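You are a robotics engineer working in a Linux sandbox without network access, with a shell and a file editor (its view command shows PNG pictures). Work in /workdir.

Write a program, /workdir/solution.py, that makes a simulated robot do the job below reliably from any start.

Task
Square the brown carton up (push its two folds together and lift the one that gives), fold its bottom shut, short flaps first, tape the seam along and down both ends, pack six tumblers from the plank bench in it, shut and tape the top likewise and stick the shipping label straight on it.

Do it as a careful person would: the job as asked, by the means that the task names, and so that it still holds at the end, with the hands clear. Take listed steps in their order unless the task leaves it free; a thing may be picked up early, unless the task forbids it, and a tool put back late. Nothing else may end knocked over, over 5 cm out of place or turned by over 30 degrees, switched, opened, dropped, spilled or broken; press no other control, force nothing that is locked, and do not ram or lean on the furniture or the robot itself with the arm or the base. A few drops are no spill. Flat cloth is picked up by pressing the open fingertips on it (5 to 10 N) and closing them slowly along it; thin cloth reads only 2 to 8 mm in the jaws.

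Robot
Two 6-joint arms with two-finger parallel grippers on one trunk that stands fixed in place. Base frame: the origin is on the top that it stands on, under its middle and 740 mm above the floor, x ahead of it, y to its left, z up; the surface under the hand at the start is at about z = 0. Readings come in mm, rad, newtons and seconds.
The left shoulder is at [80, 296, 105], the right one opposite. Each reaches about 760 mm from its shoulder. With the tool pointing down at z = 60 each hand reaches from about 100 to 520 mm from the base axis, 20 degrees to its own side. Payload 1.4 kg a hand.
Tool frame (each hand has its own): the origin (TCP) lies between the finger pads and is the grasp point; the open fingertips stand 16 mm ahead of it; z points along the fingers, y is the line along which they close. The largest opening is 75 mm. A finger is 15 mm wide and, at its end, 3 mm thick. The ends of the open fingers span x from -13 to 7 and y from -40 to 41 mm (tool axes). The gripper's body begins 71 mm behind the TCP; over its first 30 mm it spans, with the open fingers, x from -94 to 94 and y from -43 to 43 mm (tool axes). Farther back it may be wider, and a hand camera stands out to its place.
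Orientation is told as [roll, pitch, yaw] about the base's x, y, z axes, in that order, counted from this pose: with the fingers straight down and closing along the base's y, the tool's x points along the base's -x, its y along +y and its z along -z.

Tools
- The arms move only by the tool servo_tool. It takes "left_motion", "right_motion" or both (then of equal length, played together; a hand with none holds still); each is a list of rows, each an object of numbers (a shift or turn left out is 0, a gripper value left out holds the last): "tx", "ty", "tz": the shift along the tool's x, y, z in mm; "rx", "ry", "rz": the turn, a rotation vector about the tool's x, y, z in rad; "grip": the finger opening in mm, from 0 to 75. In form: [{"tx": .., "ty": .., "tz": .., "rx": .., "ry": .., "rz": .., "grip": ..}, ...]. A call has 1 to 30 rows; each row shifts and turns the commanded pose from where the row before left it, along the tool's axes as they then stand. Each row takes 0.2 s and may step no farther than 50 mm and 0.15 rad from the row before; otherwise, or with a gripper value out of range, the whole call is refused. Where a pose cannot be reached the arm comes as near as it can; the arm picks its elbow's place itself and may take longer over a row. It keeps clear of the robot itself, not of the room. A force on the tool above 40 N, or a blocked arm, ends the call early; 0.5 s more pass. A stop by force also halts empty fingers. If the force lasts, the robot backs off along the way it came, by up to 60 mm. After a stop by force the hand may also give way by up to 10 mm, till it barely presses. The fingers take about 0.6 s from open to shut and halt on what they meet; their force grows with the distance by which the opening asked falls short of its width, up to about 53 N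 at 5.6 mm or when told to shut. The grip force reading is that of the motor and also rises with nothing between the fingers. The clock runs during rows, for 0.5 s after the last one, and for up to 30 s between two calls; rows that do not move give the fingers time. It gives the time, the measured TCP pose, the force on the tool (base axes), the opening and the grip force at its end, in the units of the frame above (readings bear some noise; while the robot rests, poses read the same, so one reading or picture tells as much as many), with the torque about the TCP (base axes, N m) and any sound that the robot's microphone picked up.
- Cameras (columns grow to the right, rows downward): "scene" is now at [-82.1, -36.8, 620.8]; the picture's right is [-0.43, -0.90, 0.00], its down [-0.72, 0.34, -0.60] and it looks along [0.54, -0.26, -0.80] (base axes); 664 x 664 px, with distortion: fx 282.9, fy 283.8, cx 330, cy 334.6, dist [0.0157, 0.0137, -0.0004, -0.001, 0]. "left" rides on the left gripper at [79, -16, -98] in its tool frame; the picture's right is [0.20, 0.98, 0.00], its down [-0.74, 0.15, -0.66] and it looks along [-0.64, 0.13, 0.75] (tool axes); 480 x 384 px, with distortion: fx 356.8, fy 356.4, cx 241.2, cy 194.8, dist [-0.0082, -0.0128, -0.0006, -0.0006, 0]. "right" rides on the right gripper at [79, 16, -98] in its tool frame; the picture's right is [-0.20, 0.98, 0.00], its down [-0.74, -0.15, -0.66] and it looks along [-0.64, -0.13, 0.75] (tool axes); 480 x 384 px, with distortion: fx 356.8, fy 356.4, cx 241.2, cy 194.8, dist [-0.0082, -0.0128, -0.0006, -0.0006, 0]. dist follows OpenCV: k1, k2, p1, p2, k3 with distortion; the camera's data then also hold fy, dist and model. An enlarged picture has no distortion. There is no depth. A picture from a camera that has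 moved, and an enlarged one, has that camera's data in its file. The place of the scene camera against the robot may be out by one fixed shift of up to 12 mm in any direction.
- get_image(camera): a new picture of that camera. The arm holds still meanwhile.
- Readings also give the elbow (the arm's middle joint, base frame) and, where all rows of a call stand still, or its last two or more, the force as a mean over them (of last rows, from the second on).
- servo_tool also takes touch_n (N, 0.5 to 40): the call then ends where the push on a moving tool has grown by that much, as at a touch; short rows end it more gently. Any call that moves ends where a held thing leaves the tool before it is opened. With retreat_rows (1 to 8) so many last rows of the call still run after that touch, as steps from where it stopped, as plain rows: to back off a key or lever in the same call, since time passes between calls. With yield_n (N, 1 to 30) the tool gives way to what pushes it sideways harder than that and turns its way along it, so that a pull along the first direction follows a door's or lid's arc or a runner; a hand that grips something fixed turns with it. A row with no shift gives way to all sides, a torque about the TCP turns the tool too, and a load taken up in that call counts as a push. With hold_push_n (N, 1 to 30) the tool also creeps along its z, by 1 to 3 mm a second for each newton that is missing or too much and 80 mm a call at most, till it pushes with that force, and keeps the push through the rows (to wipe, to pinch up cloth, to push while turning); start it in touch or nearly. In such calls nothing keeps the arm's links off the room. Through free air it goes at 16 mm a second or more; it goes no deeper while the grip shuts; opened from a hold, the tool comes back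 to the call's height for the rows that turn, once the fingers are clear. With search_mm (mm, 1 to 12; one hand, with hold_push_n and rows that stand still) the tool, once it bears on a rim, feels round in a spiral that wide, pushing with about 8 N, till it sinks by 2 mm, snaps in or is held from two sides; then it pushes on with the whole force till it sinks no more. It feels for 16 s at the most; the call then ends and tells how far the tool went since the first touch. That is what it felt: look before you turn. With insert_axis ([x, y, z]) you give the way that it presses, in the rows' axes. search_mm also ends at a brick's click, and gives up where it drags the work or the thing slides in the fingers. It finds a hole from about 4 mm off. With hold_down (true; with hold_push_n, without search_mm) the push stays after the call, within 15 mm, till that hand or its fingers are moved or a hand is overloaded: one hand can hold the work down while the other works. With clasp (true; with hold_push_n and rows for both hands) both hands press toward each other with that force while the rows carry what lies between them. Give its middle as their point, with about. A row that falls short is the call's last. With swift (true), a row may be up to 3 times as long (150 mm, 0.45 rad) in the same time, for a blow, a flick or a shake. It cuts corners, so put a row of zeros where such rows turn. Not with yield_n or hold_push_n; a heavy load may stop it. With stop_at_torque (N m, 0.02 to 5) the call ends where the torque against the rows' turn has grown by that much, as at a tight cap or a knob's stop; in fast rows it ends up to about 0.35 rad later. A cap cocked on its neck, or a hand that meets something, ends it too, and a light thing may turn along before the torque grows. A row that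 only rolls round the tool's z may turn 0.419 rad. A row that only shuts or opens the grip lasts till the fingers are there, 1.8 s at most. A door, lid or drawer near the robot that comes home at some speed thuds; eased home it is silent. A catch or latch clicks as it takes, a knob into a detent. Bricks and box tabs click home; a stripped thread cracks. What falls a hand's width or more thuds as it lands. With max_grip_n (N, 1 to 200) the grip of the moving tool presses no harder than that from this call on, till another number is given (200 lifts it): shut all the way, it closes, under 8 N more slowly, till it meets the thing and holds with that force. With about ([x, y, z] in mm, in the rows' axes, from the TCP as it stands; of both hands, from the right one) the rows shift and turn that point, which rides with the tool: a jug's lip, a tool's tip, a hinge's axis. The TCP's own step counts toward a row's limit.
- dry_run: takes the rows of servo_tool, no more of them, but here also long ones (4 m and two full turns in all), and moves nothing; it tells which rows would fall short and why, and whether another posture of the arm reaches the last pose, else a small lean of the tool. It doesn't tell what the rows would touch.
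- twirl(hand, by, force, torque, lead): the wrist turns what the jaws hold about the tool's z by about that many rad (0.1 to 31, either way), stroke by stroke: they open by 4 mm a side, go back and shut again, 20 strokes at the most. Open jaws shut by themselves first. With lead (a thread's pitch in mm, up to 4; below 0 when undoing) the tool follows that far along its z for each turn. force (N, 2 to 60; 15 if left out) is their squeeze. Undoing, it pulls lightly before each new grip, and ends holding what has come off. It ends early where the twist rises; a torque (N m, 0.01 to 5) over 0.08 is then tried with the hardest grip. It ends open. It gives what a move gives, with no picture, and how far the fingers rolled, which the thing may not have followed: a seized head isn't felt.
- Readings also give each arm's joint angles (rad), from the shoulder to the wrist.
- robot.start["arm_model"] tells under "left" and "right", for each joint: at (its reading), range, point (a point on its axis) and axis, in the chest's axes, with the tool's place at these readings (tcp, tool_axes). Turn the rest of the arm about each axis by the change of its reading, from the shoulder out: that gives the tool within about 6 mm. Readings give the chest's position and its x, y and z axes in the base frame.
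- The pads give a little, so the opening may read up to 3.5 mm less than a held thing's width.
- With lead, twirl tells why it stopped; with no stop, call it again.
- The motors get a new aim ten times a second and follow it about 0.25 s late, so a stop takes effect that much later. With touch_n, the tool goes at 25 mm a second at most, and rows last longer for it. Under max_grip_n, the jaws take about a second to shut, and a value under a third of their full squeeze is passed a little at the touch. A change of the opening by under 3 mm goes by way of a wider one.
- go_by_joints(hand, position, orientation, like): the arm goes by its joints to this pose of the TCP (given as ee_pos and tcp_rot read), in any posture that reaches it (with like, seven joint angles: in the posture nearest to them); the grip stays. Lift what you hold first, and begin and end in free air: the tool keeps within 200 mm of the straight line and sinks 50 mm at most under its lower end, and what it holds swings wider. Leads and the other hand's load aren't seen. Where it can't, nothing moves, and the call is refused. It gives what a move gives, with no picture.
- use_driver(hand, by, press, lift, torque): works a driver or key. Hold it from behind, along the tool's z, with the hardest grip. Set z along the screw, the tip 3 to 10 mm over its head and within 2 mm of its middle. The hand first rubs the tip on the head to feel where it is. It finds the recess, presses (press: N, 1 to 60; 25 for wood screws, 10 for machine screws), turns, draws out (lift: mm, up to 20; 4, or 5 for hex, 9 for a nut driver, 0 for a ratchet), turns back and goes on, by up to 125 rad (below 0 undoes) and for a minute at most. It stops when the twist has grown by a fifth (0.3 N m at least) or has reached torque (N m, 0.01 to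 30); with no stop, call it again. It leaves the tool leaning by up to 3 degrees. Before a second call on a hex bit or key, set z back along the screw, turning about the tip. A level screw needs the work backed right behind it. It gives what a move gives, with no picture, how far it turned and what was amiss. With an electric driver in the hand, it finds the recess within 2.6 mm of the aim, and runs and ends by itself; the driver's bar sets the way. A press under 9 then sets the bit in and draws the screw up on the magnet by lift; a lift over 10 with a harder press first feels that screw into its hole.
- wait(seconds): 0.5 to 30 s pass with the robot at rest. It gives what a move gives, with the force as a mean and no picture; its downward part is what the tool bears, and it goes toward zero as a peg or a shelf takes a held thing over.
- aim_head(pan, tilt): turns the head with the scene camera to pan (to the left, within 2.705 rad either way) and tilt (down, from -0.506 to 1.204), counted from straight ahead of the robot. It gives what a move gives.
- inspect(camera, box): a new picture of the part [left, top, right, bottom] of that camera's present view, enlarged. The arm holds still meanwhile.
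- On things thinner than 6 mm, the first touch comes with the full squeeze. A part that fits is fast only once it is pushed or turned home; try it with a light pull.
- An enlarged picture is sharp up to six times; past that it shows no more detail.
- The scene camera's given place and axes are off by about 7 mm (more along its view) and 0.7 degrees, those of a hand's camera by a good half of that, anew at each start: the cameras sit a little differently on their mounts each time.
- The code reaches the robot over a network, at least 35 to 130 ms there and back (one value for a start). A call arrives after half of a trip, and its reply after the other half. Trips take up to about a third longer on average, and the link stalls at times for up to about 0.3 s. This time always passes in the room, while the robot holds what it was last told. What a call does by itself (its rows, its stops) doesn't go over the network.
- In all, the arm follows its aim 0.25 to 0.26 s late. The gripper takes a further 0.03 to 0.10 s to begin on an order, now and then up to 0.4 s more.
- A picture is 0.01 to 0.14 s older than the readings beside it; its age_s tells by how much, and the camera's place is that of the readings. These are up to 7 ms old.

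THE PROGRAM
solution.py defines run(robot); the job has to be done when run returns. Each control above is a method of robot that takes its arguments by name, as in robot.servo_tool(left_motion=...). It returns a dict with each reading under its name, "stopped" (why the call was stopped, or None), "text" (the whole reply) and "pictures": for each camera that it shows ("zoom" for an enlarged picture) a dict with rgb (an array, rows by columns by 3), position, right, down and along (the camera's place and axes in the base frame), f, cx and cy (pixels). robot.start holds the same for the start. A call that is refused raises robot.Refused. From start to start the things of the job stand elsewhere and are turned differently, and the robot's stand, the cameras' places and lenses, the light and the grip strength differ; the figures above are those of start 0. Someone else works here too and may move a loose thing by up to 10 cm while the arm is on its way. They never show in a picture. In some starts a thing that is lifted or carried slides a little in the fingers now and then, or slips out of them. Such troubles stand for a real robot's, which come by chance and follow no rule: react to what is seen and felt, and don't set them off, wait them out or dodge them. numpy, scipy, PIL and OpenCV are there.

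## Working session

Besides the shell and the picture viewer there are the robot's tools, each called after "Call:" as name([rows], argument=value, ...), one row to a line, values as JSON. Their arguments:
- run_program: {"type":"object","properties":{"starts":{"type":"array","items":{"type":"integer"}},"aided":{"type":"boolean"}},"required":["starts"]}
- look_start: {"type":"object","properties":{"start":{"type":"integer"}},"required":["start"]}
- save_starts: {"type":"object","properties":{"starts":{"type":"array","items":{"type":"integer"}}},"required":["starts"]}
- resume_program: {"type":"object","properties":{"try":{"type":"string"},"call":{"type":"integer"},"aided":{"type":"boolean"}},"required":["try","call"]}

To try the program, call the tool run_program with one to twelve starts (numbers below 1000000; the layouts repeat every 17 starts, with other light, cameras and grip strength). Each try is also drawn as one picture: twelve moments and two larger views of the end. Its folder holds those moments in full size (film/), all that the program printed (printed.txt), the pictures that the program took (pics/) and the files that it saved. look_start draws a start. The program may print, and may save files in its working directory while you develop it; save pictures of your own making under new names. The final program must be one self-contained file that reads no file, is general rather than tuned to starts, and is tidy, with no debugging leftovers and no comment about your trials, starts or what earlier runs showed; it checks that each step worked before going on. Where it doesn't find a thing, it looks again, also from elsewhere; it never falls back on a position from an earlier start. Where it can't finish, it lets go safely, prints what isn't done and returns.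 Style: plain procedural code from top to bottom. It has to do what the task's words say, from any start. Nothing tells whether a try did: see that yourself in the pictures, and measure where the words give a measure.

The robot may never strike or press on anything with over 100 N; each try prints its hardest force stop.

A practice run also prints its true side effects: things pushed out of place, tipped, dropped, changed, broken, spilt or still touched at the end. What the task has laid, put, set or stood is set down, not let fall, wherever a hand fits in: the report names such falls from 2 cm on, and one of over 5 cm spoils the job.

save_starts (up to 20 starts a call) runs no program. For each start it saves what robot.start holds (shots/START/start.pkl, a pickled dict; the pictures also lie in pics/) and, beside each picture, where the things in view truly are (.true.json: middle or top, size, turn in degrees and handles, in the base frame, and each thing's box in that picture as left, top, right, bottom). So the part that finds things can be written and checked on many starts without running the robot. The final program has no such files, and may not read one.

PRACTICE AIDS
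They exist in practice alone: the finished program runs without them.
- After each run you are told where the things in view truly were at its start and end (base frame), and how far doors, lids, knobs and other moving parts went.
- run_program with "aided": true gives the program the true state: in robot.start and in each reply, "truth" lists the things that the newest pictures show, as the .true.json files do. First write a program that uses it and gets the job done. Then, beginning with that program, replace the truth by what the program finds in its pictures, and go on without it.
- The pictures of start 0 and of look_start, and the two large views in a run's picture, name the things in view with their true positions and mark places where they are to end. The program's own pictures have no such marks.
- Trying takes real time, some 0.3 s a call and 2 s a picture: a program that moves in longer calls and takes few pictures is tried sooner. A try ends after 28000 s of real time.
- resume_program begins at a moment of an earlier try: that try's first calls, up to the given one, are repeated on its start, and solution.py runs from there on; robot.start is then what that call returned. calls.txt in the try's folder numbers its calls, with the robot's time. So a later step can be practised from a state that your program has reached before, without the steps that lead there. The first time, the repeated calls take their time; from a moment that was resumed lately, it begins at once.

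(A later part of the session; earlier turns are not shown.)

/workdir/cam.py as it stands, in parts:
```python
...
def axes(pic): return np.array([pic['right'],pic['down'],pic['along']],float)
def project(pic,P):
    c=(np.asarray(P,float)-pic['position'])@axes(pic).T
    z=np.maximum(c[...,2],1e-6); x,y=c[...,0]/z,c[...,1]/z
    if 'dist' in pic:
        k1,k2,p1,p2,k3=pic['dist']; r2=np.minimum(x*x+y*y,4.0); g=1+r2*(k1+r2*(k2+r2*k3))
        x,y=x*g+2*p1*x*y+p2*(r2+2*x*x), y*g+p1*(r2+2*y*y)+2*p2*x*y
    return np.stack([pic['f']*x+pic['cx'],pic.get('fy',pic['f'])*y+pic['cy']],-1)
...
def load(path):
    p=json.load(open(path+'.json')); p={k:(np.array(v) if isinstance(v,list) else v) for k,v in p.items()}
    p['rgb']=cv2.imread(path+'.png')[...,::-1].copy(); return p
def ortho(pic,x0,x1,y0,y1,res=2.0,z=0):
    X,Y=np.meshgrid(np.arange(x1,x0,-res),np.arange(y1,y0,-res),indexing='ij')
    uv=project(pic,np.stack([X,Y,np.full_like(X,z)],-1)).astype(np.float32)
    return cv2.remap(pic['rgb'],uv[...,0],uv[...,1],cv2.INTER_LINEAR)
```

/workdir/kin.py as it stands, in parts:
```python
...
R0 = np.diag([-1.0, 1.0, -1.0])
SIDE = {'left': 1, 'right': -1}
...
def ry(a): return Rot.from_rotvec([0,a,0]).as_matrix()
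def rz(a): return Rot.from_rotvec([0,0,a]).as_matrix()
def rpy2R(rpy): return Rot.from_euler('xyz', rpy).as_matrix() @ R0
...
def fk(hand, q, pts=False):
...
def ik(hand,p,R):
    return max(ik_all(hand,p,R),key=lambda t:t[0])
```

```bash
cd /workdir; cat > mot.py <<'E'
import numpy as np
from kin import *
np.set_printoptions(precision=3,suppress=True,linewidth=200)
S={}
def init(robot):
    S['robot']=robot; S['r']=robot.start; S['cmd']={h:meas(h) for h in SIDE}
def meas(h): return np.array(S['r'][h+'_ee_pos']),rpy2R(S['r'][h+'_tcp_rot'])
def joints(h): return np.delete(S['r'][h+'_joint angles'],2)
def force(h): return np.array(S['r'][h+'_force'])
def logR(R): return Rot.from_matrix(R).as_rotvec()
def expR(v): return Rot.from_rotvec(v).as_matrix()
def line(a,b,step=40,turn=0.12,n=None):
    v=logR(a[1].T@b[1]); d=np.asarray(b[0],float)-a[0]
    n=n or max(1,int(np.ceil(max(np.linalg.norm(d)/step,np.linalg.norm(v)/turn))))
    return [(a[0]+d*k/n,a[1]@expR(v*k/n)) for k in range(1,n+1)]
def play(paths,grip={},**kw):
    n=max(len(p) for p in paths.values())
    for i in range(0,n,30):
        args={}
        for h,path in paths.items():
            path=path+[path[-1]]*(n-len(path)); p,R=S['cmd'][h]; rows=[]
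            for w in path[i:i+30]:
                t=R.T@(w[0]-p); v=logR(R.T@w[1]); p,R=np.array(w[0],float),w[1]
                row=dict(zip(('tx','ty','tz','rx','ry','rz'),map(float,[*t,*v])))
                if h in grip: row['grip']=grip[h]
                rows.append(row)
            args[h+'_motion']=rows; S['cmd'][h]=(p,R)
        r=S['r']=S['robot'].servo_tool(**args,**kw)
        odd=[l for l in r['text'].split('\n') if not l.split(':')[0] in S['robot'].start and 'joints allow' not in l]
        if odd: print('   >>',odd)
        if r['stopped'] or 'out of reach' in r['text']:
            for h in paths: S['cmd'][h]=meas(h)
            return r['stopped'] or 'reach'
def to(h,p,R=None,step=40,grip=None,**kw):
    R=S['cmd'][h][1] if R is None else R
    return play({h:line(S['cmd'][h],(p,R),step)},{} if grip is None else {h:grip},**kw)
def jpath(h,q1):
    q0=ik(h,*S['cmd'][h])[1]; q1=np.array(q1,float)
    for n in range(1,200):
        P=[fk(h,q0+(q1-q0)*k/n) for k in range(n+1)]
        if all(np.linalg.norm(a[0]-b[0])<45 and np.linalg.norm(logR(a[1].T@b[1]))<0.14 for a,b in zip(P,P[1:])): return P[1:]
def goq(**qs): return play({h:jpath(h,q) for h,q in qs.items()})
def gopose(**ps):
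    qs={}
    for h,(p,R) in ps.items():
        m,q=ik(h,p,R); assert m>0,(h,p,m,q); qs[h]=q
    return goq(**qs)
def grip(h,g,**kw): return play({h:[S['cmd'][h]]},{h:g},**kw)
def show(h,tag=''):
    p,R=meas(h); c=S['cmd'][h]
    print(tag,h,'t',S['r']['clock'],'p',p,'p-cmd',(p-c[0]).round(1),'rot-cmd',logR(R@c[1].T),'F',force(h),'gap',S['r'][h+'_finger_gap'],S['r'][h+'_grip_force'])
def pic(c): return S['robot'].get_image(camera=c)['pictures'][c]
def zoom(c,box): return S['robot'].inspect(camera=c,box=[float(b) for b in box])['pictures']['zoom']
def down(yaw=0,tilt=0,az=None):
    az=yaw if az is None else az
    return rz(az)@ry(-tilt)@rz(yaw-az)@R0
E
cat > solution.py <<'E'
import sys; sys.path.insert(0,'/workdir')
import pickle
from mot import *
from cam import *
def run(robot):
    init(robot)
    goq(left=[0.3,-0.3,1.3,1.2,1.57,0],right=[0,-0.3,1.3,1.2,1.57,0])
    goq(left=[-1.6,-0.3,1.3,1.2,1.57,0],right=[-1.8,0.4,1.2,1.2,1.57,0])
    D={'scene':[],'hand':[],'truth':None}
    for pan,tilt in ((0,1.0),(-0.7,0.9),(0.6,1.1)):
        robot.aim_head(pan=pan,tilt=tilt); r=robot.get_image(camera='scene'); p=r['pictures']['scene']; D['scene'].append(p)
        if pan==0:
            D['truth']=r['truth']
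            for u in (60,240,420):
                for v in (180,360): D['scene'].append(zoom('scene',[u,v,u+190,v+190]))
    rng=np.random.default_rng(0)
    for h in ('left','right'):
        k=0
        while k<22:
            q=rng.uniform([0.3,-0.4,1.0,0.3,0.9,-1.9],[1.9,0.8,2.2,1.5,2.2,1.9])
            if h=='right': q[0]=rng.uniform(0.2,1.5)
            p,R=fk(h,q); c=p+R@[79,0,-98]; a=R@[-0.64,0,0.75]
            if not(130<p[2]<300 and c[2]>150 and a[2]<-0.65 and p[0]+p[1]<520 and p[0]>190): continue
            t=c-a*c[2]/a[2]
            if not(t[0]+t[1]<560 and t[0]>130 and -350<t[1]<350): continue
            path=jpath(h,q)
            if min(w[0][2] for w in path)<115: continue
            k+=1; goq(**{h:q}); im=pic(h); show(h)
            D['hand'].append((h,joints(h),meas(h),im))
        goq(**{h:[0.3,-0.3,1.3,1.2,1.57,0]}); goq(**{h:[-1.6,-0.3,1.3,1.2,1.57,0]})
    pickle.dump(D,open('cal.pkl','wb'))
    goq(left=[0.6,0.1,1.3,1.2,1.57,0])
    gopose(left=([280,150,80],down(-0.5)))
    print(to('left',[280,150,0],touch_n=4)); show('left','touch')
    for i in range(2): play({'left':[S['cmd']['left']]*2}); show('left','zero')
    for i in range(5): to('left',S['cmd']['left'][0]+[0,0,-4]); show('left','press')
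    for i in range(2): play({'left':[S['cmd']['left']]*2}); show('left','zero')
    for i in range(7): to('left',S['cmd']['left'][0]+[0,0,4]); show('left','up')
E
```

```text
(no output)
```

Call:
run_program(starts=[13], aided=true)

```text
start 13: the program ran to its end; ended at 200 s after 125 calls; force stops 5, the hardest at 44 N; side effects: none; picture: runs/007_start13/film.png
truly, at the start (base frame, mm): tumbler middle [239.0, -89.0, 29.0], turned -45.0 degrees; tumbler middle [296.0, -261.0, 29.0], turned -45.0 degrees; tumbler middle [296.0, -146.0, 29.0], turned -45.0 degrees; tumbler middle [239.0, -204.0, 29.0], turned -45.0 degrees; tumbler middle [354.0, -204.0, 29.0], turned -45.0 degrees; tumbler middle [182.0, -146.0, 29.0], turned -45.0 degrees; shipping label middle [469.0, -267.0, 75.0], turned -45.0 degrees; label feeder middle [492.0, -243.0, 38.0], turned -45.0 degrees; brown carton left top flap middle [376.0, -387.0, 8.0], turned to 0.0 degrees (shut 90.0, open 0.0); brown carton front top flap middle [400.0, -406.0, 2.0], turned to 0.0 degrees (shut 90.0, open 0.0); brown carton left wall middle [322.0, -442.0, 8.0], turned to 2.0 degrees (shut 90.0, open 0.0); brown carton back top flap middle [499.0, -505.0, 11.0], turned to 0.0 degrees (shut 90.0, open 0.0); brown carton left bottom flap middle [267.0, -497.0, 8.0], turned to 0.0 degrees (shut 90.0, open 0.0); brown carton front bottom flap middle [285.0, -521.0, 2.0], turned to 0.0 degrees (shut 90.0, open 0.0); brown carton back bottom flap middle [384.0, -620.0, 11.0], turned to 0.0 degrees (shut 90.0, open 0.0); carton leaflet middle [802.0, -287.0, 133.0], turned -45.0 degrees
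truly, at the end (base frame, mm): brown carton middle [343.0, -463.0, 2.0], turned -45.0 degrees; tumbler middle [239.0, -89.0, 29.0], turned -45.0 degrees; tumbler middle [296.0, -261.0, 29.0], turned -45.0 degrees; tumbler middle [296.0, -146.0, 29.0], turned -45.0 degrees; tumbler middle [239.0, -204.0, 29.0], turned -45.0 degrees; tumbler middle [354.0, -204.0, 29.0], turned -45.0 degrees; tumbler middle [182.0, -146.0, 29.0], turned -45.0 degrees; shipping label middle [469.0, -267.0, 75.0], turned -45.0 degrees; brown carton left bottom flap middle [267.0, -497.0, 8.0], turned to 0.0 degrees (shut 90.0, open 0.0); brown carton front bottom flap middle [285.0, -521.0, 2.0], turned to 0.0 degrees (shut 90.0, open 0.0)
truly, parts that move: brown carton left top flap turns from 90 (shut) to 0 (open) degrees: 0 at the start, 0 to 0 on the way, 0 at the end; brown carton front top flap turns from 90 (shut) to 0 (open) degrees: 0 at the start, 0 to 0 on the way, 0 at the end; brown carton left wall turns from 90 (shut) to 0 (open) degrees: 2 at the start, 2 to 2 on the way, 2 at the end; brown carton back top flap turns from 90 (shut) to 0 (open) degrees: 0 at the start, 0 to 0 on the way, 0 at the end; brown carton left bottom flap turns from 90 (shut) to 0 (open) degrees: 0 at the start, 0 to 0 on the way, 0 at the end; brown carton front bottom flap turns from 90 (shut) to 0 (open) degrees: 0 at the start, 0 to 0 on the way, 0 at the end; brown carton back bottom flap turns from 90 (shut) to 0 (open) degrees: 0 at the start, 0 to 0 on the way, 0 at the end; brown carton back wall turns from 90 (shut) to 0 (open) degrees: 178 at the start, 178 to 178 on the way, 178 at the end
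eft t 189.4 p [198.4 510.1 328.8] p-cmd [-0.1  0.   0.3] rot-cmd [-0.002  0.002  0.   ] F [1.1 1.9 4.7] gap 75.0 0.1
   >> ['stops so far: 5, the hardest at 44 N']
press left t 190.2 p [198.6 509.7 325.3] p-cmd [ 0.1 -0.4  0.8] rot-cmd [-0.004  0.003 -0.001] F [0.5 0.4 2.3] gap 75.0 0.0
   >> ['stops so far: 5, the hardest at 44 N']
press left t 190.9 p [198.3 509.7 320.6] p-cmd [-0.2 -0.4  0.1] rot-cmd [-0.004  0.003 -0.001] F [0.6 0.  2.9] gap 75.0 0.1
   >> ['stops so far: 5, the hardest at 44 N']
press left t 191.7 p [197.9 510.1 316. ] p-cmd [-0.6  0.  -0.5] rot-cmd [-0.002  0.002  0.   ] F [0.6 0.5 2.5] gap 75.0 0.1
   >> ['stops so far: 5, the hardest at 44 N']
press left t 192.5 p [198.5 509.9 313.4] p-cmd [ 0.  -0.2  0.9] rot-cmd [-0.002  0.002  0.   ] F [0.6 2.  5.4] gap 75.0 0.1
   >> ['left_mean force: [0.62, 0.51, 2.47]', 'right_mean force: [0.12, -0.31, 0.67]', 'stops so far: 5, the hardest at 44 N']
zero left t 193.4 p [198.2 510.  312.4] p-cmd [-0.3 -0.1 -0.1] rot-cmd [-0.004  0.003 -0.   ] F [-0.4  0.2  0.9] gap 75.0 0.1
   >> ['left_mean force: [0.41, 0.33, 1.59]', 'right_mean force: [0.2, -0.13, 0.87]', 'stops so far: 5, the hardest at 44 N']
zero left t 194.4 p [198.2 510.  312.4] p-cmd [-0.3 -0.1 -0.1] rot-cmd [-0.004  0.003 -0.   ] F [0.  0.4 1.6] gap 75.0 0.0
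   >> ['stops so far: 5, the hardest at 44 N']
up left t 195.2 p [198.1 509.6 315.2] p-cmd [-0.4 -0.5 -1.3] rot-cmd [-0.001  0.001  0.   ] F [-1.1 -1.1 -2.3] gap 75.0 0.0
   >> ['stops so far: 5, the hardest at 44 N']
up left t 195.9 p [198.4 510.5 319.4] p-cmd [-0.1  0.4 -1.1] rot-cmd [ 0.003 -0.003  0.001] F [-0.9 -0.1 -2.3] gap 75.0 0.0
   >> ['stops so far: 5, the hardest at 44 N']
up left t 196.7 p [198.8 510.1 323.7] p-cmd [ 0.3  0.  -0.8] rot-cmd [-0.001  0.001  0.   ] F [-0.3 -0.9 -4.6] gap 75.0 0.1
   >> ['stops so far: 5, the hardest at 44 N']
up left t 197.4 p [198.9 510.3 328. ] p-cmd [ 0.4  0.2 -0.5] rot-cmd [ 0.002 -0.001 -0.   ] F [-1.4  0.1 -3.8] gap 75.0 0.1
   >> ['stops so far: 5, the hardest at 44 N']
up left t 198.2 p [198.5 510.7 332. ] p-cmd [ 0.   0.6 -0.5] rot-cmd [ 0.002 -0.001 -0.   ] F [-0.9  0.  -3.3] gap 75.0 0.0
   >> ['stops so far: 5, the hardest at 44 N']
up left t 198.9 p [198.  510.8 336.1] p-cmd [-0.5  0.7 -0.4] rot-cmd [-0.001  0.002  0.002] F [-0.9 -1.6 -4.7] gap 75.0 0.0
   >> ['stops so far: 5, the hardest at 44 N']
up left t 199.7 p [198.2 511.1 341.1] p-cmd [-0.3  1.   0.6] rot-cmd [ 0.002 -0.001  0.002] F [-0.3 -0.8 -4. ] gap 75.0 0.1
```

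```bash
cd /workdir; sed -i "s/and 'joints allow' not in l\]/and not any(k in l for k in ('joints allow','mean force','stops so far'))]/" mot.py; grep -v "stops so far: .*N'\]$" runs/007_start13/printed.txt | cut -c1-170 | head -12;  grep -n "stop" runs/007_start13/printed.txt | grep -v ">> \['stops so far" | cut -c1-400 | head -5
cat > calib0.py <<'E'
import pickle,sys,numpy as np,cv2
from cam import *
from kin import *
np.set_printoptions(precision=2,suppress=True,linewidth=200)
D=pickle.load(open(sys.argv[1],'rb'))
sift=cv2.SIFT_create(contrastThreshold=0.02)
RES=1.0
X0,X1,Y0,Y1=-50,700,-450,500
def prep(o):
    g=cv2.cvtColor(o,cv2.COLOR_RGB2GRAY).astype(np.float32); g=np.log(g+10)
    g=cv2.GaussianBlur(g,(0,0),1.2)-cv2.GaussianBlur(g,(0,0),15)
    return np.clip(128+g*500,0,255).astype(np.uint8)
M=np.zeros((int((X1-X0)/RES),int((Y1-Y0)/RES),3),np.uint8)
for p in D['scene'][:1]+D['scene'][1:7]:
    o=ortho(p,X0,X1,Y0,Y1,RES); m=cv2.erode((o.sum(2)>0).astype(np.uint8),np.ones((5,5)))>0; M[m]=o[m]
cv2.imwrite('v/a.png',M[...,::-1])
k0,d0=sift.detectAndCompute(prep(M),None); P0=np.array([k.pt for k in k0]); W0=np.c_[X1-P0[:,1]*RES,Y1-P0[:,0]*RES,np.zeros(len(P0))]
out=[]
for h,q,(p,R),im in D['hand']:
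    o=ortho(im,X0,X1,Y0,Y1,RES); m=cv2.erode((o.sum(2)>0).astype(np.uint8),np.ones((15,15)))
    k,d=sift.detectAndCompute(prep(o),m)
    if d is None or len(k)<10: continue
    P=np.array([a.pt for a in k]); W=np.c_[X1-P[:,1]*RES,Y1-P[:,0]*RES,np.zeros(len(P))]
    mask=(np.linalg.norm(W[:,None]-W0[None],axis=2)<70).astype(np.uint8)
    ms=[a[0] for a in cv2.BFMatcher().knnMatch(d,d0,2,mask) if len(a)==2 and a[0].distance<0.75*a[1].distance]
    if len(ms)<12: print(h,'few');continue
    uv=project(im,W[[a.queryIdx for a in ms]]); O=W0[[a.trainIdx for a in ms]]
    K=np.array([[im['f'],0,im['cx']],[0,im['fy'],im['cy']],[0,0,1]])
    H,inl=cv2.findHomography(O[:,:2],uv,cv2.RANSAC,3); inl=inl.ravel()>0
    A=axes(im); rv=cv2.Rodrigues(A)[0]; tv=-A@im['position']
    ok,rv,tv=cv2.solvePnP(O[inl],uv[inl],K,np.array(im['dist']),rv,tv.reshape(3,1).copy(),True)
    B=cv2.Rodrigues(rv)[0]; c=-B.T@tv.ravel()
    dR=B.T@A; pt=c+dR@(p-im['position'])
    print(h,q,inl.sum(),'dcam',c-im['position'],'dtcp',pt-p,'rot deg',np.degrees(Rot.from_matrix(dR).as_rotvec()),'tool',np.degrees(R.T@Rot.from_matrix(dR).as_rotvec()))
    out.append((h,q,p,R,im['position'],A,O[inl],uv[inl],K,np.array(im['dist'])))
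pickle.dump(out,open(sys.argv[1]+'.m','wb'))
E
python3 calib0.py runs/007_start13/cal.pkl
```

```text
   >> ['stops so far: 1, the hardest at 40 N', 'stopped in row 9 (left hand): the force on the tool passed its limit at 40 N (the readings are from after the stop); the c
 left t 14.3 p [118.1 559.9 355.9] p-cmd [0. 0. 0.] rot-cmd [0. 0. 0.] F [ 0.2 -1.   2. ] gap 75.0 0.1
   >> ['stops so far: 2, the hardest at 44 N', 'stopped in row 9 (left hand): the force on the tool passed its limit at 44 N (the readings are from after the stop); the c
 left t 17.0 p [179.2 524.4 357.5] p-cmd [0. 0. 0.] rot-cmd [0. 0. 0.] F [ 1.2 -1.3  4.3] gap 75.0 0.0
   >> ['stops so far: 3, the hardest at 44 N', 'stopped in row 7 (left hand): the force on the tool passed its limit at 40 N (the readings are from after the stop); the c
 left t 19.1 p [307.3 390.7 282.9] p-cmd [0. 0. 0.] rot-cmd [0. 0. 0.] F [ 1.  -1.3  2.6] gap 75.0 0.0
 left t 24.9 p [196.9  16.4 134.1] p-cmd [-1.4  2.9 -1.2] rot-cmd [-0.001  0.001 -0.008] F [-0.3 -0.8  2.1] gap 75.0 0.1
 left t 26.2 p [282.4  85.4 170.1] p-cmd [-2.4  1.8 -2.8] rot-cmd [ 0.009 -0.007 -0.011] F [-2.1  2.3 -3.3] gap 75.0 0.1
 left t 32.9 p [213.2  58.6 295.2] p-cmd [-0.1  2.4 -3.7] rot-cmd [ 0.011 -0.007 -0.017] F [-3.   0.  -4.8] gap 75.0 0.1
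 left t 38.4 p [337.5  84.3 281.5] p-cmd [ 0.2  1.7 -1.5] rot-cmd [-0.006 -0.    -0.004] F [-2.3  3.5 -6.3] gap 75.0 0.0
 left t 40.0 p [350.2 123.  141.2] p-cmd [-1.   0.7  2.6] rot-cmd [-0.002 -0.008 -0.018] F [-2.4  2.3 -1.3] gap 75.0 0.2
 left t 41.8 p [210.4 154.9 130.7] p-cmd [ 4.2  1.4 -2.1] rot-cmd [ 0.002 -0.009 -0.004] F [ 1.2 -0.9  1.4] gap 75.0 0.0
96:stopped in row 1 (left hand): the force on the tool changed by as much as was asked; the commanded pose now lies on the row's line, as far along as the tool got
98:   >> ['left_mean force: [-0.05, 0.1, 0.45]', 'right_mean force: [0.15, -0.36, 0.79]', 'stops so far: 5, the hardest at 44 N']
100:   >> ['left_mean force: [0.05, -0.06, -0.18]', 'right_mean force: [0.29, -0.46, 0.82]', 'stops so far: 5, the hardest at 44 N']
112:   >> ['left_mean force: [0.62, 0.51, 2.47]', 'right_mean force: [0.12, -0.31, 0.67]', 'stops so far: 5, the hardest at 44 N']
114:   >> ['left_mean force: [0.41, 0.33, 1.59]', 'right_mean force: [0.2, -0.13, 0.87]', 'stops so far: 5, the hardest at 44 N']
left [ 1.53  0.02  1.97  1.03  2.14 -1.36] 138 dcam [25.54 11.4  -4.51] dtcp [25.39 21.54 -8.18] rot deg [ 4.86 -0.34 -1.15] tool [3.28 1.09 3.62]
left [ 1.15 -0.03  1.84  1.24  2.05 -1.67] 242 dcam [23.45 10.42 -5.53] dtcp [20.48 19.8  -7.01] rot deg [ 4.2   1.09 -1.55] tool [3.08 0.27 3.41]
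left [ 0.62 -0.35  1.68  1.24  1.15  1.58] 839 dcam [ 12.59  -3.95 -11.3 ] dtcp [ 10.29   2.14 -12.59] rot deg [ 3.85  1.16 -1.35] tool [-3.9  -1.38  0.93]
left [ 0.95  0.13  1.19  1.45  1.97 -1.12] 397 dcam [20.7  10.81 -0.61] dtcp [16.5  16.83 -7.38] rot deg [ 4.24  1.49 -1.3 ] tool [2.71 2.09 3.2 ]
left [ 0.84  0.3   1.52  1.27  2.03 -0.63] 334 dcam [17.39 14.1   4.46] dtcp [12.32 19.37 -0.94] rot deg [ 3.97  2.12 -1.66] tool [1.05 3.14 3.47]
left [ 1.07 -0.17  1.99  1.35  1.72 -1.07] 205 dcam [20.18 17.14 -1.9 ] dtcp [17.13 23.94 -5.29] rot deg [ 3.4   0.89 -1.26] tool [2.38 2.31 1.72]
left [0.5  0.01 1.67 0.94 1.08 1.24] 506 dcam [12.27 -1.38 -7.55] dtcp [  8.65   3.74 -10.59] rot deg [ 3.79  1.89 -1.33] tool [-4.42  0.02  0.46]
left [0.86 0.52 1.13 1.22 1.15 1.52] 137 dcam [  9.92   1.95 -14.2 ] dtcp [  8.36   9.81 -14.06] rot deg [ 4.17  0.85 -1.29] tool [-4.2  -1.46  0.11]
left [ 0.84 -0.08  2.13  0.32  1.16  1.82] 142 dcam [ 13.85  -2.01 -13.74] dtcp [ 11.75   5.37 -16.31] rot deg [ 4.42  0.9  -1.03] tool [-4.13 -1.99  0.59]
left [0.42 0.38 1.51 0.62 1.05 1.68] 229 dcam [16.61 -5.86 -9.1 ] dtcp [ 12.27   0.74 -11.27] rot deg [ 3.79  2.16 -1.  ] tool [-4.03 -1.93  0.27]
left [ 1.4   0.2   1.57  1.32  2.07 -1.08] 216 dcam [23.96 13.07 -3.49] dtcp [22.69 21.71 -7.61] rot deg [ 4.4   0.08 -1.18] tool [2.57 2.05 3.15]
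left [ 0.85  0.25  1.65  1.23  2.03 -1.91] 127 dcam [22.97 12.83 -6.13] dtcp [18.44 20.47 -5.51] rot deg [ 3.3   2.06 -1.25] tool [ 2.92 -0.38  2.83]
left [ 1.42  0.27  1.58  1.45  1.97 -1.86] 205 dcam [20.55 12.54 -7.22] dtcp [22.33 21.27 -5.91] rot deg [ 3.88 -0.61 -1.24] tool [3.3  0.41 2.43]
left [ 1.12  0.58  1.07  1.29  2.15 -1.55] 155 dcam [23.06  8.99 -6.31] dtcp [19.06 18.35 -9.54] rot deg [ 4.57  1.42 -1.57] tool [3.03 0.45 4.  ]
left [0.83 0.25 1.39 1.47 1.47 1.19] 417 dcam [  9.95   6.94 -11.57] dtcp [  8.9   12.52 -10.3 ] rot deg [ 3.97  1.07 -1.44] tool [-4.2  -0.29  1.12]
left [ 1.03  0.57  1.04  1.39  2.16 -1.34] 283 dcam [23.33 10.85 -2.84] dtcp [19.09 19.73 -6.59] rot deg [ 4.52  1.67 -1.13] tool [2.98 1.45 3.68]
left [ 1.48 -0.38  1.81  1.13  2.1  -1.75] 244 dcam [25.12  7.2  -7.89] dtcp [ 24.7   15.76 -13.28] rot deg [ 4.52 -0.44 -1.04] tool [ 3.14 -0.4   3.42]
left [ 0.96 -0.01  1.83  1.38  2.15 -0.78] 442 dcam [20.28 13.18  4.46] dtcp [16.05 19.49  0.56] rot deg [ 4.    1.62 -1.72] tool [1.06 2.6  3.71]
left [ 0.55 -0.01  1.88  1.03  0.94  1.76] 274 dcam [ 14.54  -2.25 -10.59] dtcp [ 10.83   5.07 -10.12] rot deg [ 3.32  1.77 -1.38] tool [-3.31 -2.21 -0.47]
right [ 0.41  0.39  1.36  1.44  2.07 -1.64] 37 dcam [ -2.71   5.39 -12.63] dtcp [ -1.87  10.11 -11.71] rot deg [ 2.14 -0.25 -0.66] tool [ 0.8  -1.85  1.02]
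right [ 0.9   0.14  1.76  1.46  1.95 -1.85] 11 dcam [  0.41  -2.41 -13.05] dtcp [ -1.22   4.2  -12.26] rot deg [ 2.61  0.82 -1.46] tool [ 1.75 -2.12  1.44]
right [ 0.43 -0.15  1.8   1.2   1.76 -0.94] 277 dcam [  3.22  13.05 -10.6 ] dtcp [ 2.59 16.41 -8.28] rot deg [ 1.57 -0.35  0.93] tool [-0.02 -1.83 -0.33]
right [0.51 0.2  1.68 1.33 1.14 0.61] 154 dcam [ 2.38  3.07 -8.4 ] dtcp [ 5.18 10.16 -6.23] rot deg [ 3.32 -1.44  0.41] tool [-3.14 -0.7  -1.72]
right [ 0.87  0.07  1.67  0.94  1.97 -1.26] 534 dcam [  5.44  11.56 -10.75] dtcp [  4.1   12.73 -10.17] rot deg [0.59 0.46 0.43] tool [-0.1  -0.86  0.01]
right [ 0.73 -0.35  2.15  0.48  0.98  1.79] 580 dcam [-3.99  5.44 -8.01] dtcp [-1.66 10.01 -4.67] rot deg [ 1.62 -2.02  1.64] tool [-1.22  1.44 -2.41]
right [0.71 0.34 1.38 0.88 1.38 1.7 ] 312 dcam [ 1.97  3.68 -1.6 ] dtcp [ 3.27  9.01 -1.7 ] rot deg [ 1.87 -0.43  1.63] tool [-1.12  1.97 -1.1 ]
right [ 0.73 -0.34  1.92  1.16  1.83 -1.87] 488 dcam [-0.92 14.5  -5.49] dtcp [-0.99 15.79 -4.73] rot deg [ 0.72 -0.33  0.62] tool [ 0.94 -0.26 -0.25]
right [0.61 0.11 1.78 1.27 1.06 1.89] 134 dcam [-1.2   8.18  0.97] dtcp [ 1.69 12.55 -0.85] rot deg [ 2.21 -1.23  0.53] tool [-1.29  1.57 -1.59]
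right [0.25 0.15 1.93 1.46 0.92 0.63] 71 dcam [-1.85  5.92 -3.85] dtcp [ 3.69 12.54 -2.83] rot deg [ 3.04 -2.4  -0.96] tool [-3.48 -0.45 -1.89]
right [ 0.31 -0.01  1.8   1.49  1.03  1.43] 121 dcam [-0.52  5.91  1.08] dtcp [ 3.59 12.18 -0.46] rot deg [ 2.91 -1.87  0.16] tool [-2.35  1.85 -1.75]
right [ 0.76 -0.35  2.12  1.37  2.07 -1.3 ] 31 dcam [ -0.79  12.63 -10.32] dtcp [-1.75 15.11 -9.62] rot deg [ 1.22  0.54 -0.27] tool [-0.08 -1.28  0.45]
right [0.84 0.12 1.41 1.4  1.28 0.56] 507 dcam [ 3.78  7.13 -9.78] dtcp [ 3.64 11.83 -7.58] rot deg [ 2.12 -0.4   0.99] tool [-1.94 -0.62 -1.22]
right [ 0.68 -0.02  1.78  1.23  1.01  1.78] 219 dcam [-2.36  8.3   0.01] dtcp [ 0.4  13.12 -0.64] rot deg [ 2.22 -1.17  0.71] tool [-1.4   1.38 -1.71]
right [ 1.28 -0.22  1.78  1.29  1.91 -1.42] 559 dcam [-0.66 15.55 -6.71] dtcp [-1.75 14.68 -7.04] rot deg [-0.36  0.24  0.55] tool [-0.26 -0.24 -0.6 ]
right [ 1.28  0.05  1.89  0.9   2.07 -0.86] 423 dcam [ 4.88 14.37 -8.58] dtcp [ 2.19 14.27 -9.55] rot deg [-0.45  0.56  1.19] tool [-0.51 -0.55 -1.18]
right [ 0.71  0.03  1.87  0.93  1.87 -1.17] 407 dcam [ 4.26 12.34 -9.98] dtcp [ 3.2  14.44 -8.61] rot deg [1.01 0.02 0.74] tool [ 0.31 -1.18 -0.26]
right [ 0.73  0.01  1.68  1.15  1.78 -1.48] 530 dcam [ 3.21 11.56 -9.11] dtcp [ 2.73 13.26 -7.78] rot deg [ 0.95 -0.15  0.54] tool [ 0.74 -0.81 -0.17]
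right [ 0.53 -0.14  2.08  0.65  1.04  1.29] 346 dcam [-0.67  4.05 -6.24] dtcp [ 1.74  9.7  -3.36] rot deg [ 2.07 -1.69  1.58] tool [-2.1   1.07 -2.01]
right [0.62 0.27 1.36 1.45 1.76 0.05] 259 dcam [ 3.66  8.12 -8.27] dtcp [ 3.24 12.08 -7.81] rot deg [2.26 0.21 0.3 ] tool [-2.02 -1.08  0.03]
right [ 0.56 -0.34  2.15  0.77  1.52 -1.86] 535 dcam [ 1.62 13.1  -1.57] dtcp [ 1.21 13.59 -0.98] rot deg [ 0.44 -0.9   1.05] tool [ 1.05 -0.17 -0.99]
right [ 0.41 -0.03  1.84  0.7   1.35  1.49] 283 dcam [-1.78  1.59 -2.21] dtcp [ 0.98  7.63 -1.5 ] rot deg [ 2.01 -1.14  1.95] tool [-1.83  2.12 -1.14]
```

```bash
cd /workdir; cat > calib1.py <<'E'
import pickle,sys,numpy as np,cv2
from kin import *
from scipy.optimize import least_squares
np.set_printoptions(precision=2,suppress=True,linewidth=200)
D=pickle.load(open(sys.argv[1],'rb'))
D=[d for d in D if len(d[6])>60]
rng=np.random.default_rng(0)
D=[d[:6]+(d[6][i],d[7][i])+d[8:] for d in D for i in [rng.choice(len(d[6]),60,replace=False)]]
def E(v): return Rot.from_rotvec(v).as_matrix()
def gtorque(h,q):
    # gravity torque on each joint from point masses
    def U(q):
        p,R,(p1,p2,p3,w)=fk(h,q,True)
        return 9.81e-3*(1.2*(p1[2]+p2[2])/2+1.0*(p2[2]+p3[2])/2+0.45*p3[2]*0.5+0.45*w[2]*0.5+0.4*w[2]+0.7*(w+R@[5,0,80])[2])
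    return np.array([-(U(q+e*1e-4)-U(q-e*1e-4))/2e-4 for e in np.eye(6)])
G=[gtorque(d[0],d[1]) for d in D]
def model(x,use,report=False):
    res=[]; 
    for d,g in zip(D,G):
        h,q,p,R,c,A,O,uv,K,dist=d; a=x[6:42] if h=='left' else x[42:78]
        dq=a[:6]*0.01
        if 'g' in use: dq=dq+a[12:18]*0.003*g
        if 's' in use: dq=dq+a[18:24]*0.01*(q-[0.8,0,1.6,1.1,1.57,0])
        if 'b' in use: dq=dq+a[24:30]*0.01*np.tanh(g*20)
        p2,R2=fk(h,q+dq)
        cm=R.T@(c-p)+a[6:9]; Am=R.T@A.T@E(a[9:12]*0.01)
        c2=p2+R2@cm; B=R2@Am
        if 'm' in use:
            b=np.array([60,300*SIDE[h],0]); c2=b+E(a[30:33]*0.01)@(c2-b)+a[33:36]; B=E(a[30:33]*0.01)@B
        O2=O@E(x[3:6]*0.01).T*(1+x[78]*0.01)+x[:3]
        Q=(O2-c2)@B; n=cv2.undistortPoints(uv.reshape(-1,1,2),K,dist).reshape(-1,2)
        r=(Q[:,:2]/Q[:,2:]-n)*K[0,0]; res.append(r.ravel())
    if report: print(np.array([np.sqrt((r**2).mean()) for r in res]))
    return np.r_[np.concatenate(res),x*0.3]
for use in ('','g','gs','gb','gm','gsbm'):
    s=least_squares(model,np.zeros(79),args=(use,),loss='soft_l1',max_nfev=15)
    print('==',use,np.sqrt((s.fun[:-79]**2).mean())); model(s.x,use,True); print('scene',s.x[:6],s.x[78])
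    for a in (s.x[6:42],s.x[42:78]): print(a.reshape(6,6)[[0,1]+[2]*('g' in use)+[3]*('s' in use)+[4]*('b' in use)+[5]*('m' in use)])
E
time python3 calib1.py runs/007_start13/cal.pkl.m
```

```text
==  1.3032899677388996
[1.16 1.05 1.26 0.87 0.94 1.37 1.41 1.2  1.68 1.   1.25 1.73 1.29 1.12 1.3  2.6  0.88 0.82 0.86 1.   1.89 1.97 0.88 1.21 1.09 1.13 0.81 0.86 1.71 1.57 0.89 1.85 1.   1.55 1.06 1.12 0.86 1.03]
scene [-14.92 -12.64   4.49  -0.75   2.41   3.1 ] 0.3347143120039831
[[-2.25  2.72  0.22  4.76  0.46 -0.75]
 [ 4.95 -1.72  3.1  -0.48 -0.51  0.79]]
[[ 1.57  1.79  0.99 -2.22 -3.97 -1.4 ]
 [-1.68 -2.06 -2.35  1.01  1.   -0.54]]
== g 1.2417380610206468
[1.22 0.97 1.09 0.8  1.05 1.51 1.13 1.11 1.27 1.17 1.31 1.65 1.14 1.1  1.04 2.4  0.9  1.17 1.1  0.95 1.71 1.84 0.78 1.08 1.   0.97 0.87 0.71 1.64 1.45 1.11 1.86 1.09 1.49 0.86 0.92 0.69 1.07]
scene [-14.53 -12.4    4.01  -0.69   2.57   3.16] 0.05649321127138501
[[-2.3   0.95 -2.56  5.23  0.38 -0.37]
 [ 3.11 -1.3   6.61  0.17 -0.67  1.21]
 [-0.    0.37  1.73  2.21  9.12  8.53]]
[[ 1.8   0.72 -2.67 -1.72 -3.83 -2.26]
 [-2.42 -1.3   0.65  1.12  0.51  0.33]
 [-0.    0.34  2.22 -0.5   4.37 10.59]]
== gs 1.1877480883592453
[1.03 1.03 0.98 0.74 1.03 1.34 1.18 1.03 1.9  1.18 1.18 1.28 0.98 1.52 0.97 2.17 0.81 0.97 0.95 0.99 1.58 1.65 0.67 1.01 0.84 0.89 0.82 0.77 1.8  1.16 0.87 1.86 1.25 1.25 0.73 0.93 0.63 1.04]
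scene [-12.79 -13.39   2.37  -0.39   2.66   2.89] -0.3959434587645114
[[-1.96  4.48 -1.66  3.91  0.42 -0.36]
 [ 3.45 -1.17  5.24 -0.32 -0.76  1.21]
 [ 0.   -0.83  1.53  0.42  2.29  0.  ]
 [-0.84  0.9  -1.08 -0.66 -0.31 -0.02]]
[[ 1.43 -1.32 -1.07 -4.38 -3.96 -1.91]
 [-2.35 -1.56 -0.61  0.88  0.66  0.04]
 [-0.    1.27  2.79  2.94  0.69 -0.33]
 [-0.02 -1.25  0.53  2.27 -0.18 -0.26]]
== gb 1.183960327148971
[1.03 0.96 0.9  0.62 1.25 1.06 1.17 1.08 0.81 0.94 1.37 1.41 0.83 1.07 1.58 2.36 0.85 1.21 0.78 1.09 1.38 1.9  0.62 0.9  0.94 0.95 0.96 0.7  1.72 1.36 1.17 1.78 0.98 1.45 0.96 0.86 0.77 1.02]
scene [-14.19 -12.61   3.34  -0.58   2.48   3.17] 0.13117262221631892
[[-2.34  0.92 -1.94  5.41  0.43 -0.09]
 [ 3.76 -0.65  7.41 -0.18 -1.    1.39]
 [-0.    0.11  2.32  0.46 13.33  0.15]
 [ 0.    0.92 -1.95  0.25 -0.49  0.74]]
[[ 1.76  0.44 -1.88 -1.95 -3.79 -2.99]
 [-2.24 -0.48  0.4   0.98  0.02  0.86]
 [-0.    0.25  3.06 -3.25  6.64  0.16]
 [ 0.    0.44 -1.88  0.31 -0.21  0.38]]
== gm 1.2191528532557105
[0.94 1.1  0.86 0.74 1.06 1.26 1.09 1.07 1.22 0.9  1.34 1.49 1.45 1.04 0.93 2.41 0.7  1.16 1.25 0.99 1.76 1.9  0.79 1.11 1.04 0.96 0.87 0.73 1.73 1.39 1.05 1.73 1.13 1.46 0.76 0.83 0.73 1.2 ]
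scene [-12.58  -9.96   1.03  -1.03   0.78   2.68] 0.4062757943258731
[[-0.86 -3.15 -0.61  4.85  0.46  0.1 ]
 [ 3.14 -1.26  6.9   0.28 -0.81  1.49]
 [-0.    0.47  1.23  2.74  8.74  0.69]
 [ 1.94  0.24  0.85  3.92  3.44 -0.53]]
[[ 0.68  1.51 -3.88 -1.58 -3.84 -2.05]
 [-1.72 -1.29  0.77  1.01  0.6   0.2 ]
 [ 0.    0.21  2.59 -1.3   3.49 14.7 ]
 [-0.4  -1.95  0.69  0.7   0.79 -0.46]]
== gsbm 1.1347210110738999
[0.62 1.1  0.84 0.72 1.01 0.97 1.1  1.12 1.66 0.88 1.4  1.19 0.81 1.33 1.3  2.18 0.66 0.9  0.97 0.96 1.4  1.74 0.59 0.83 0.77 1.09 0.87 0.54 1.86 0.95 0.76 1.75 1.09 1.17 0.9  0.9  0.75 1.11]
scene [-8.43 -8.78  1.03 -0.73  0.98  2.59] -0.3378066915931176
[[-0.81 -0.19 -0.06  3.55  0.5  -0.3 ]
 [ 2.99 -1.2   4.45 -0.21 -0.75  1.22]
 [-0.   -0.48  1.53 -0.24  0.96 -0.01]
 [-0.72  0.83 -0.78 -0.17 -0.55 -0.1 ]
 [ 0.   -0.19 -0.06  0.22 -0.2  -0.86]
 [ 1.8   0.38  0.81  5.71  4.2  -0.65]]
[[ 0.47 -0.56 -1.31 -3.6  -3.97 -2.03]
 [-2.69 -1.68 -0.54  0.97  0.61  0.11]
 [ 0.    1.5   3.15 -0.07  0.12 -0.02]
 [-0.12 -1.92  0.63  1.97 -0.62 -0.39]
 [ 0.   -0.56 -1.31  0.3  -0.15 -1.24]
 [-0.26 -1.98  0.5   2.66  4.52 -0.38]]
real	1m26.106s
user	1m36.530s
sys	0m0.691s
```

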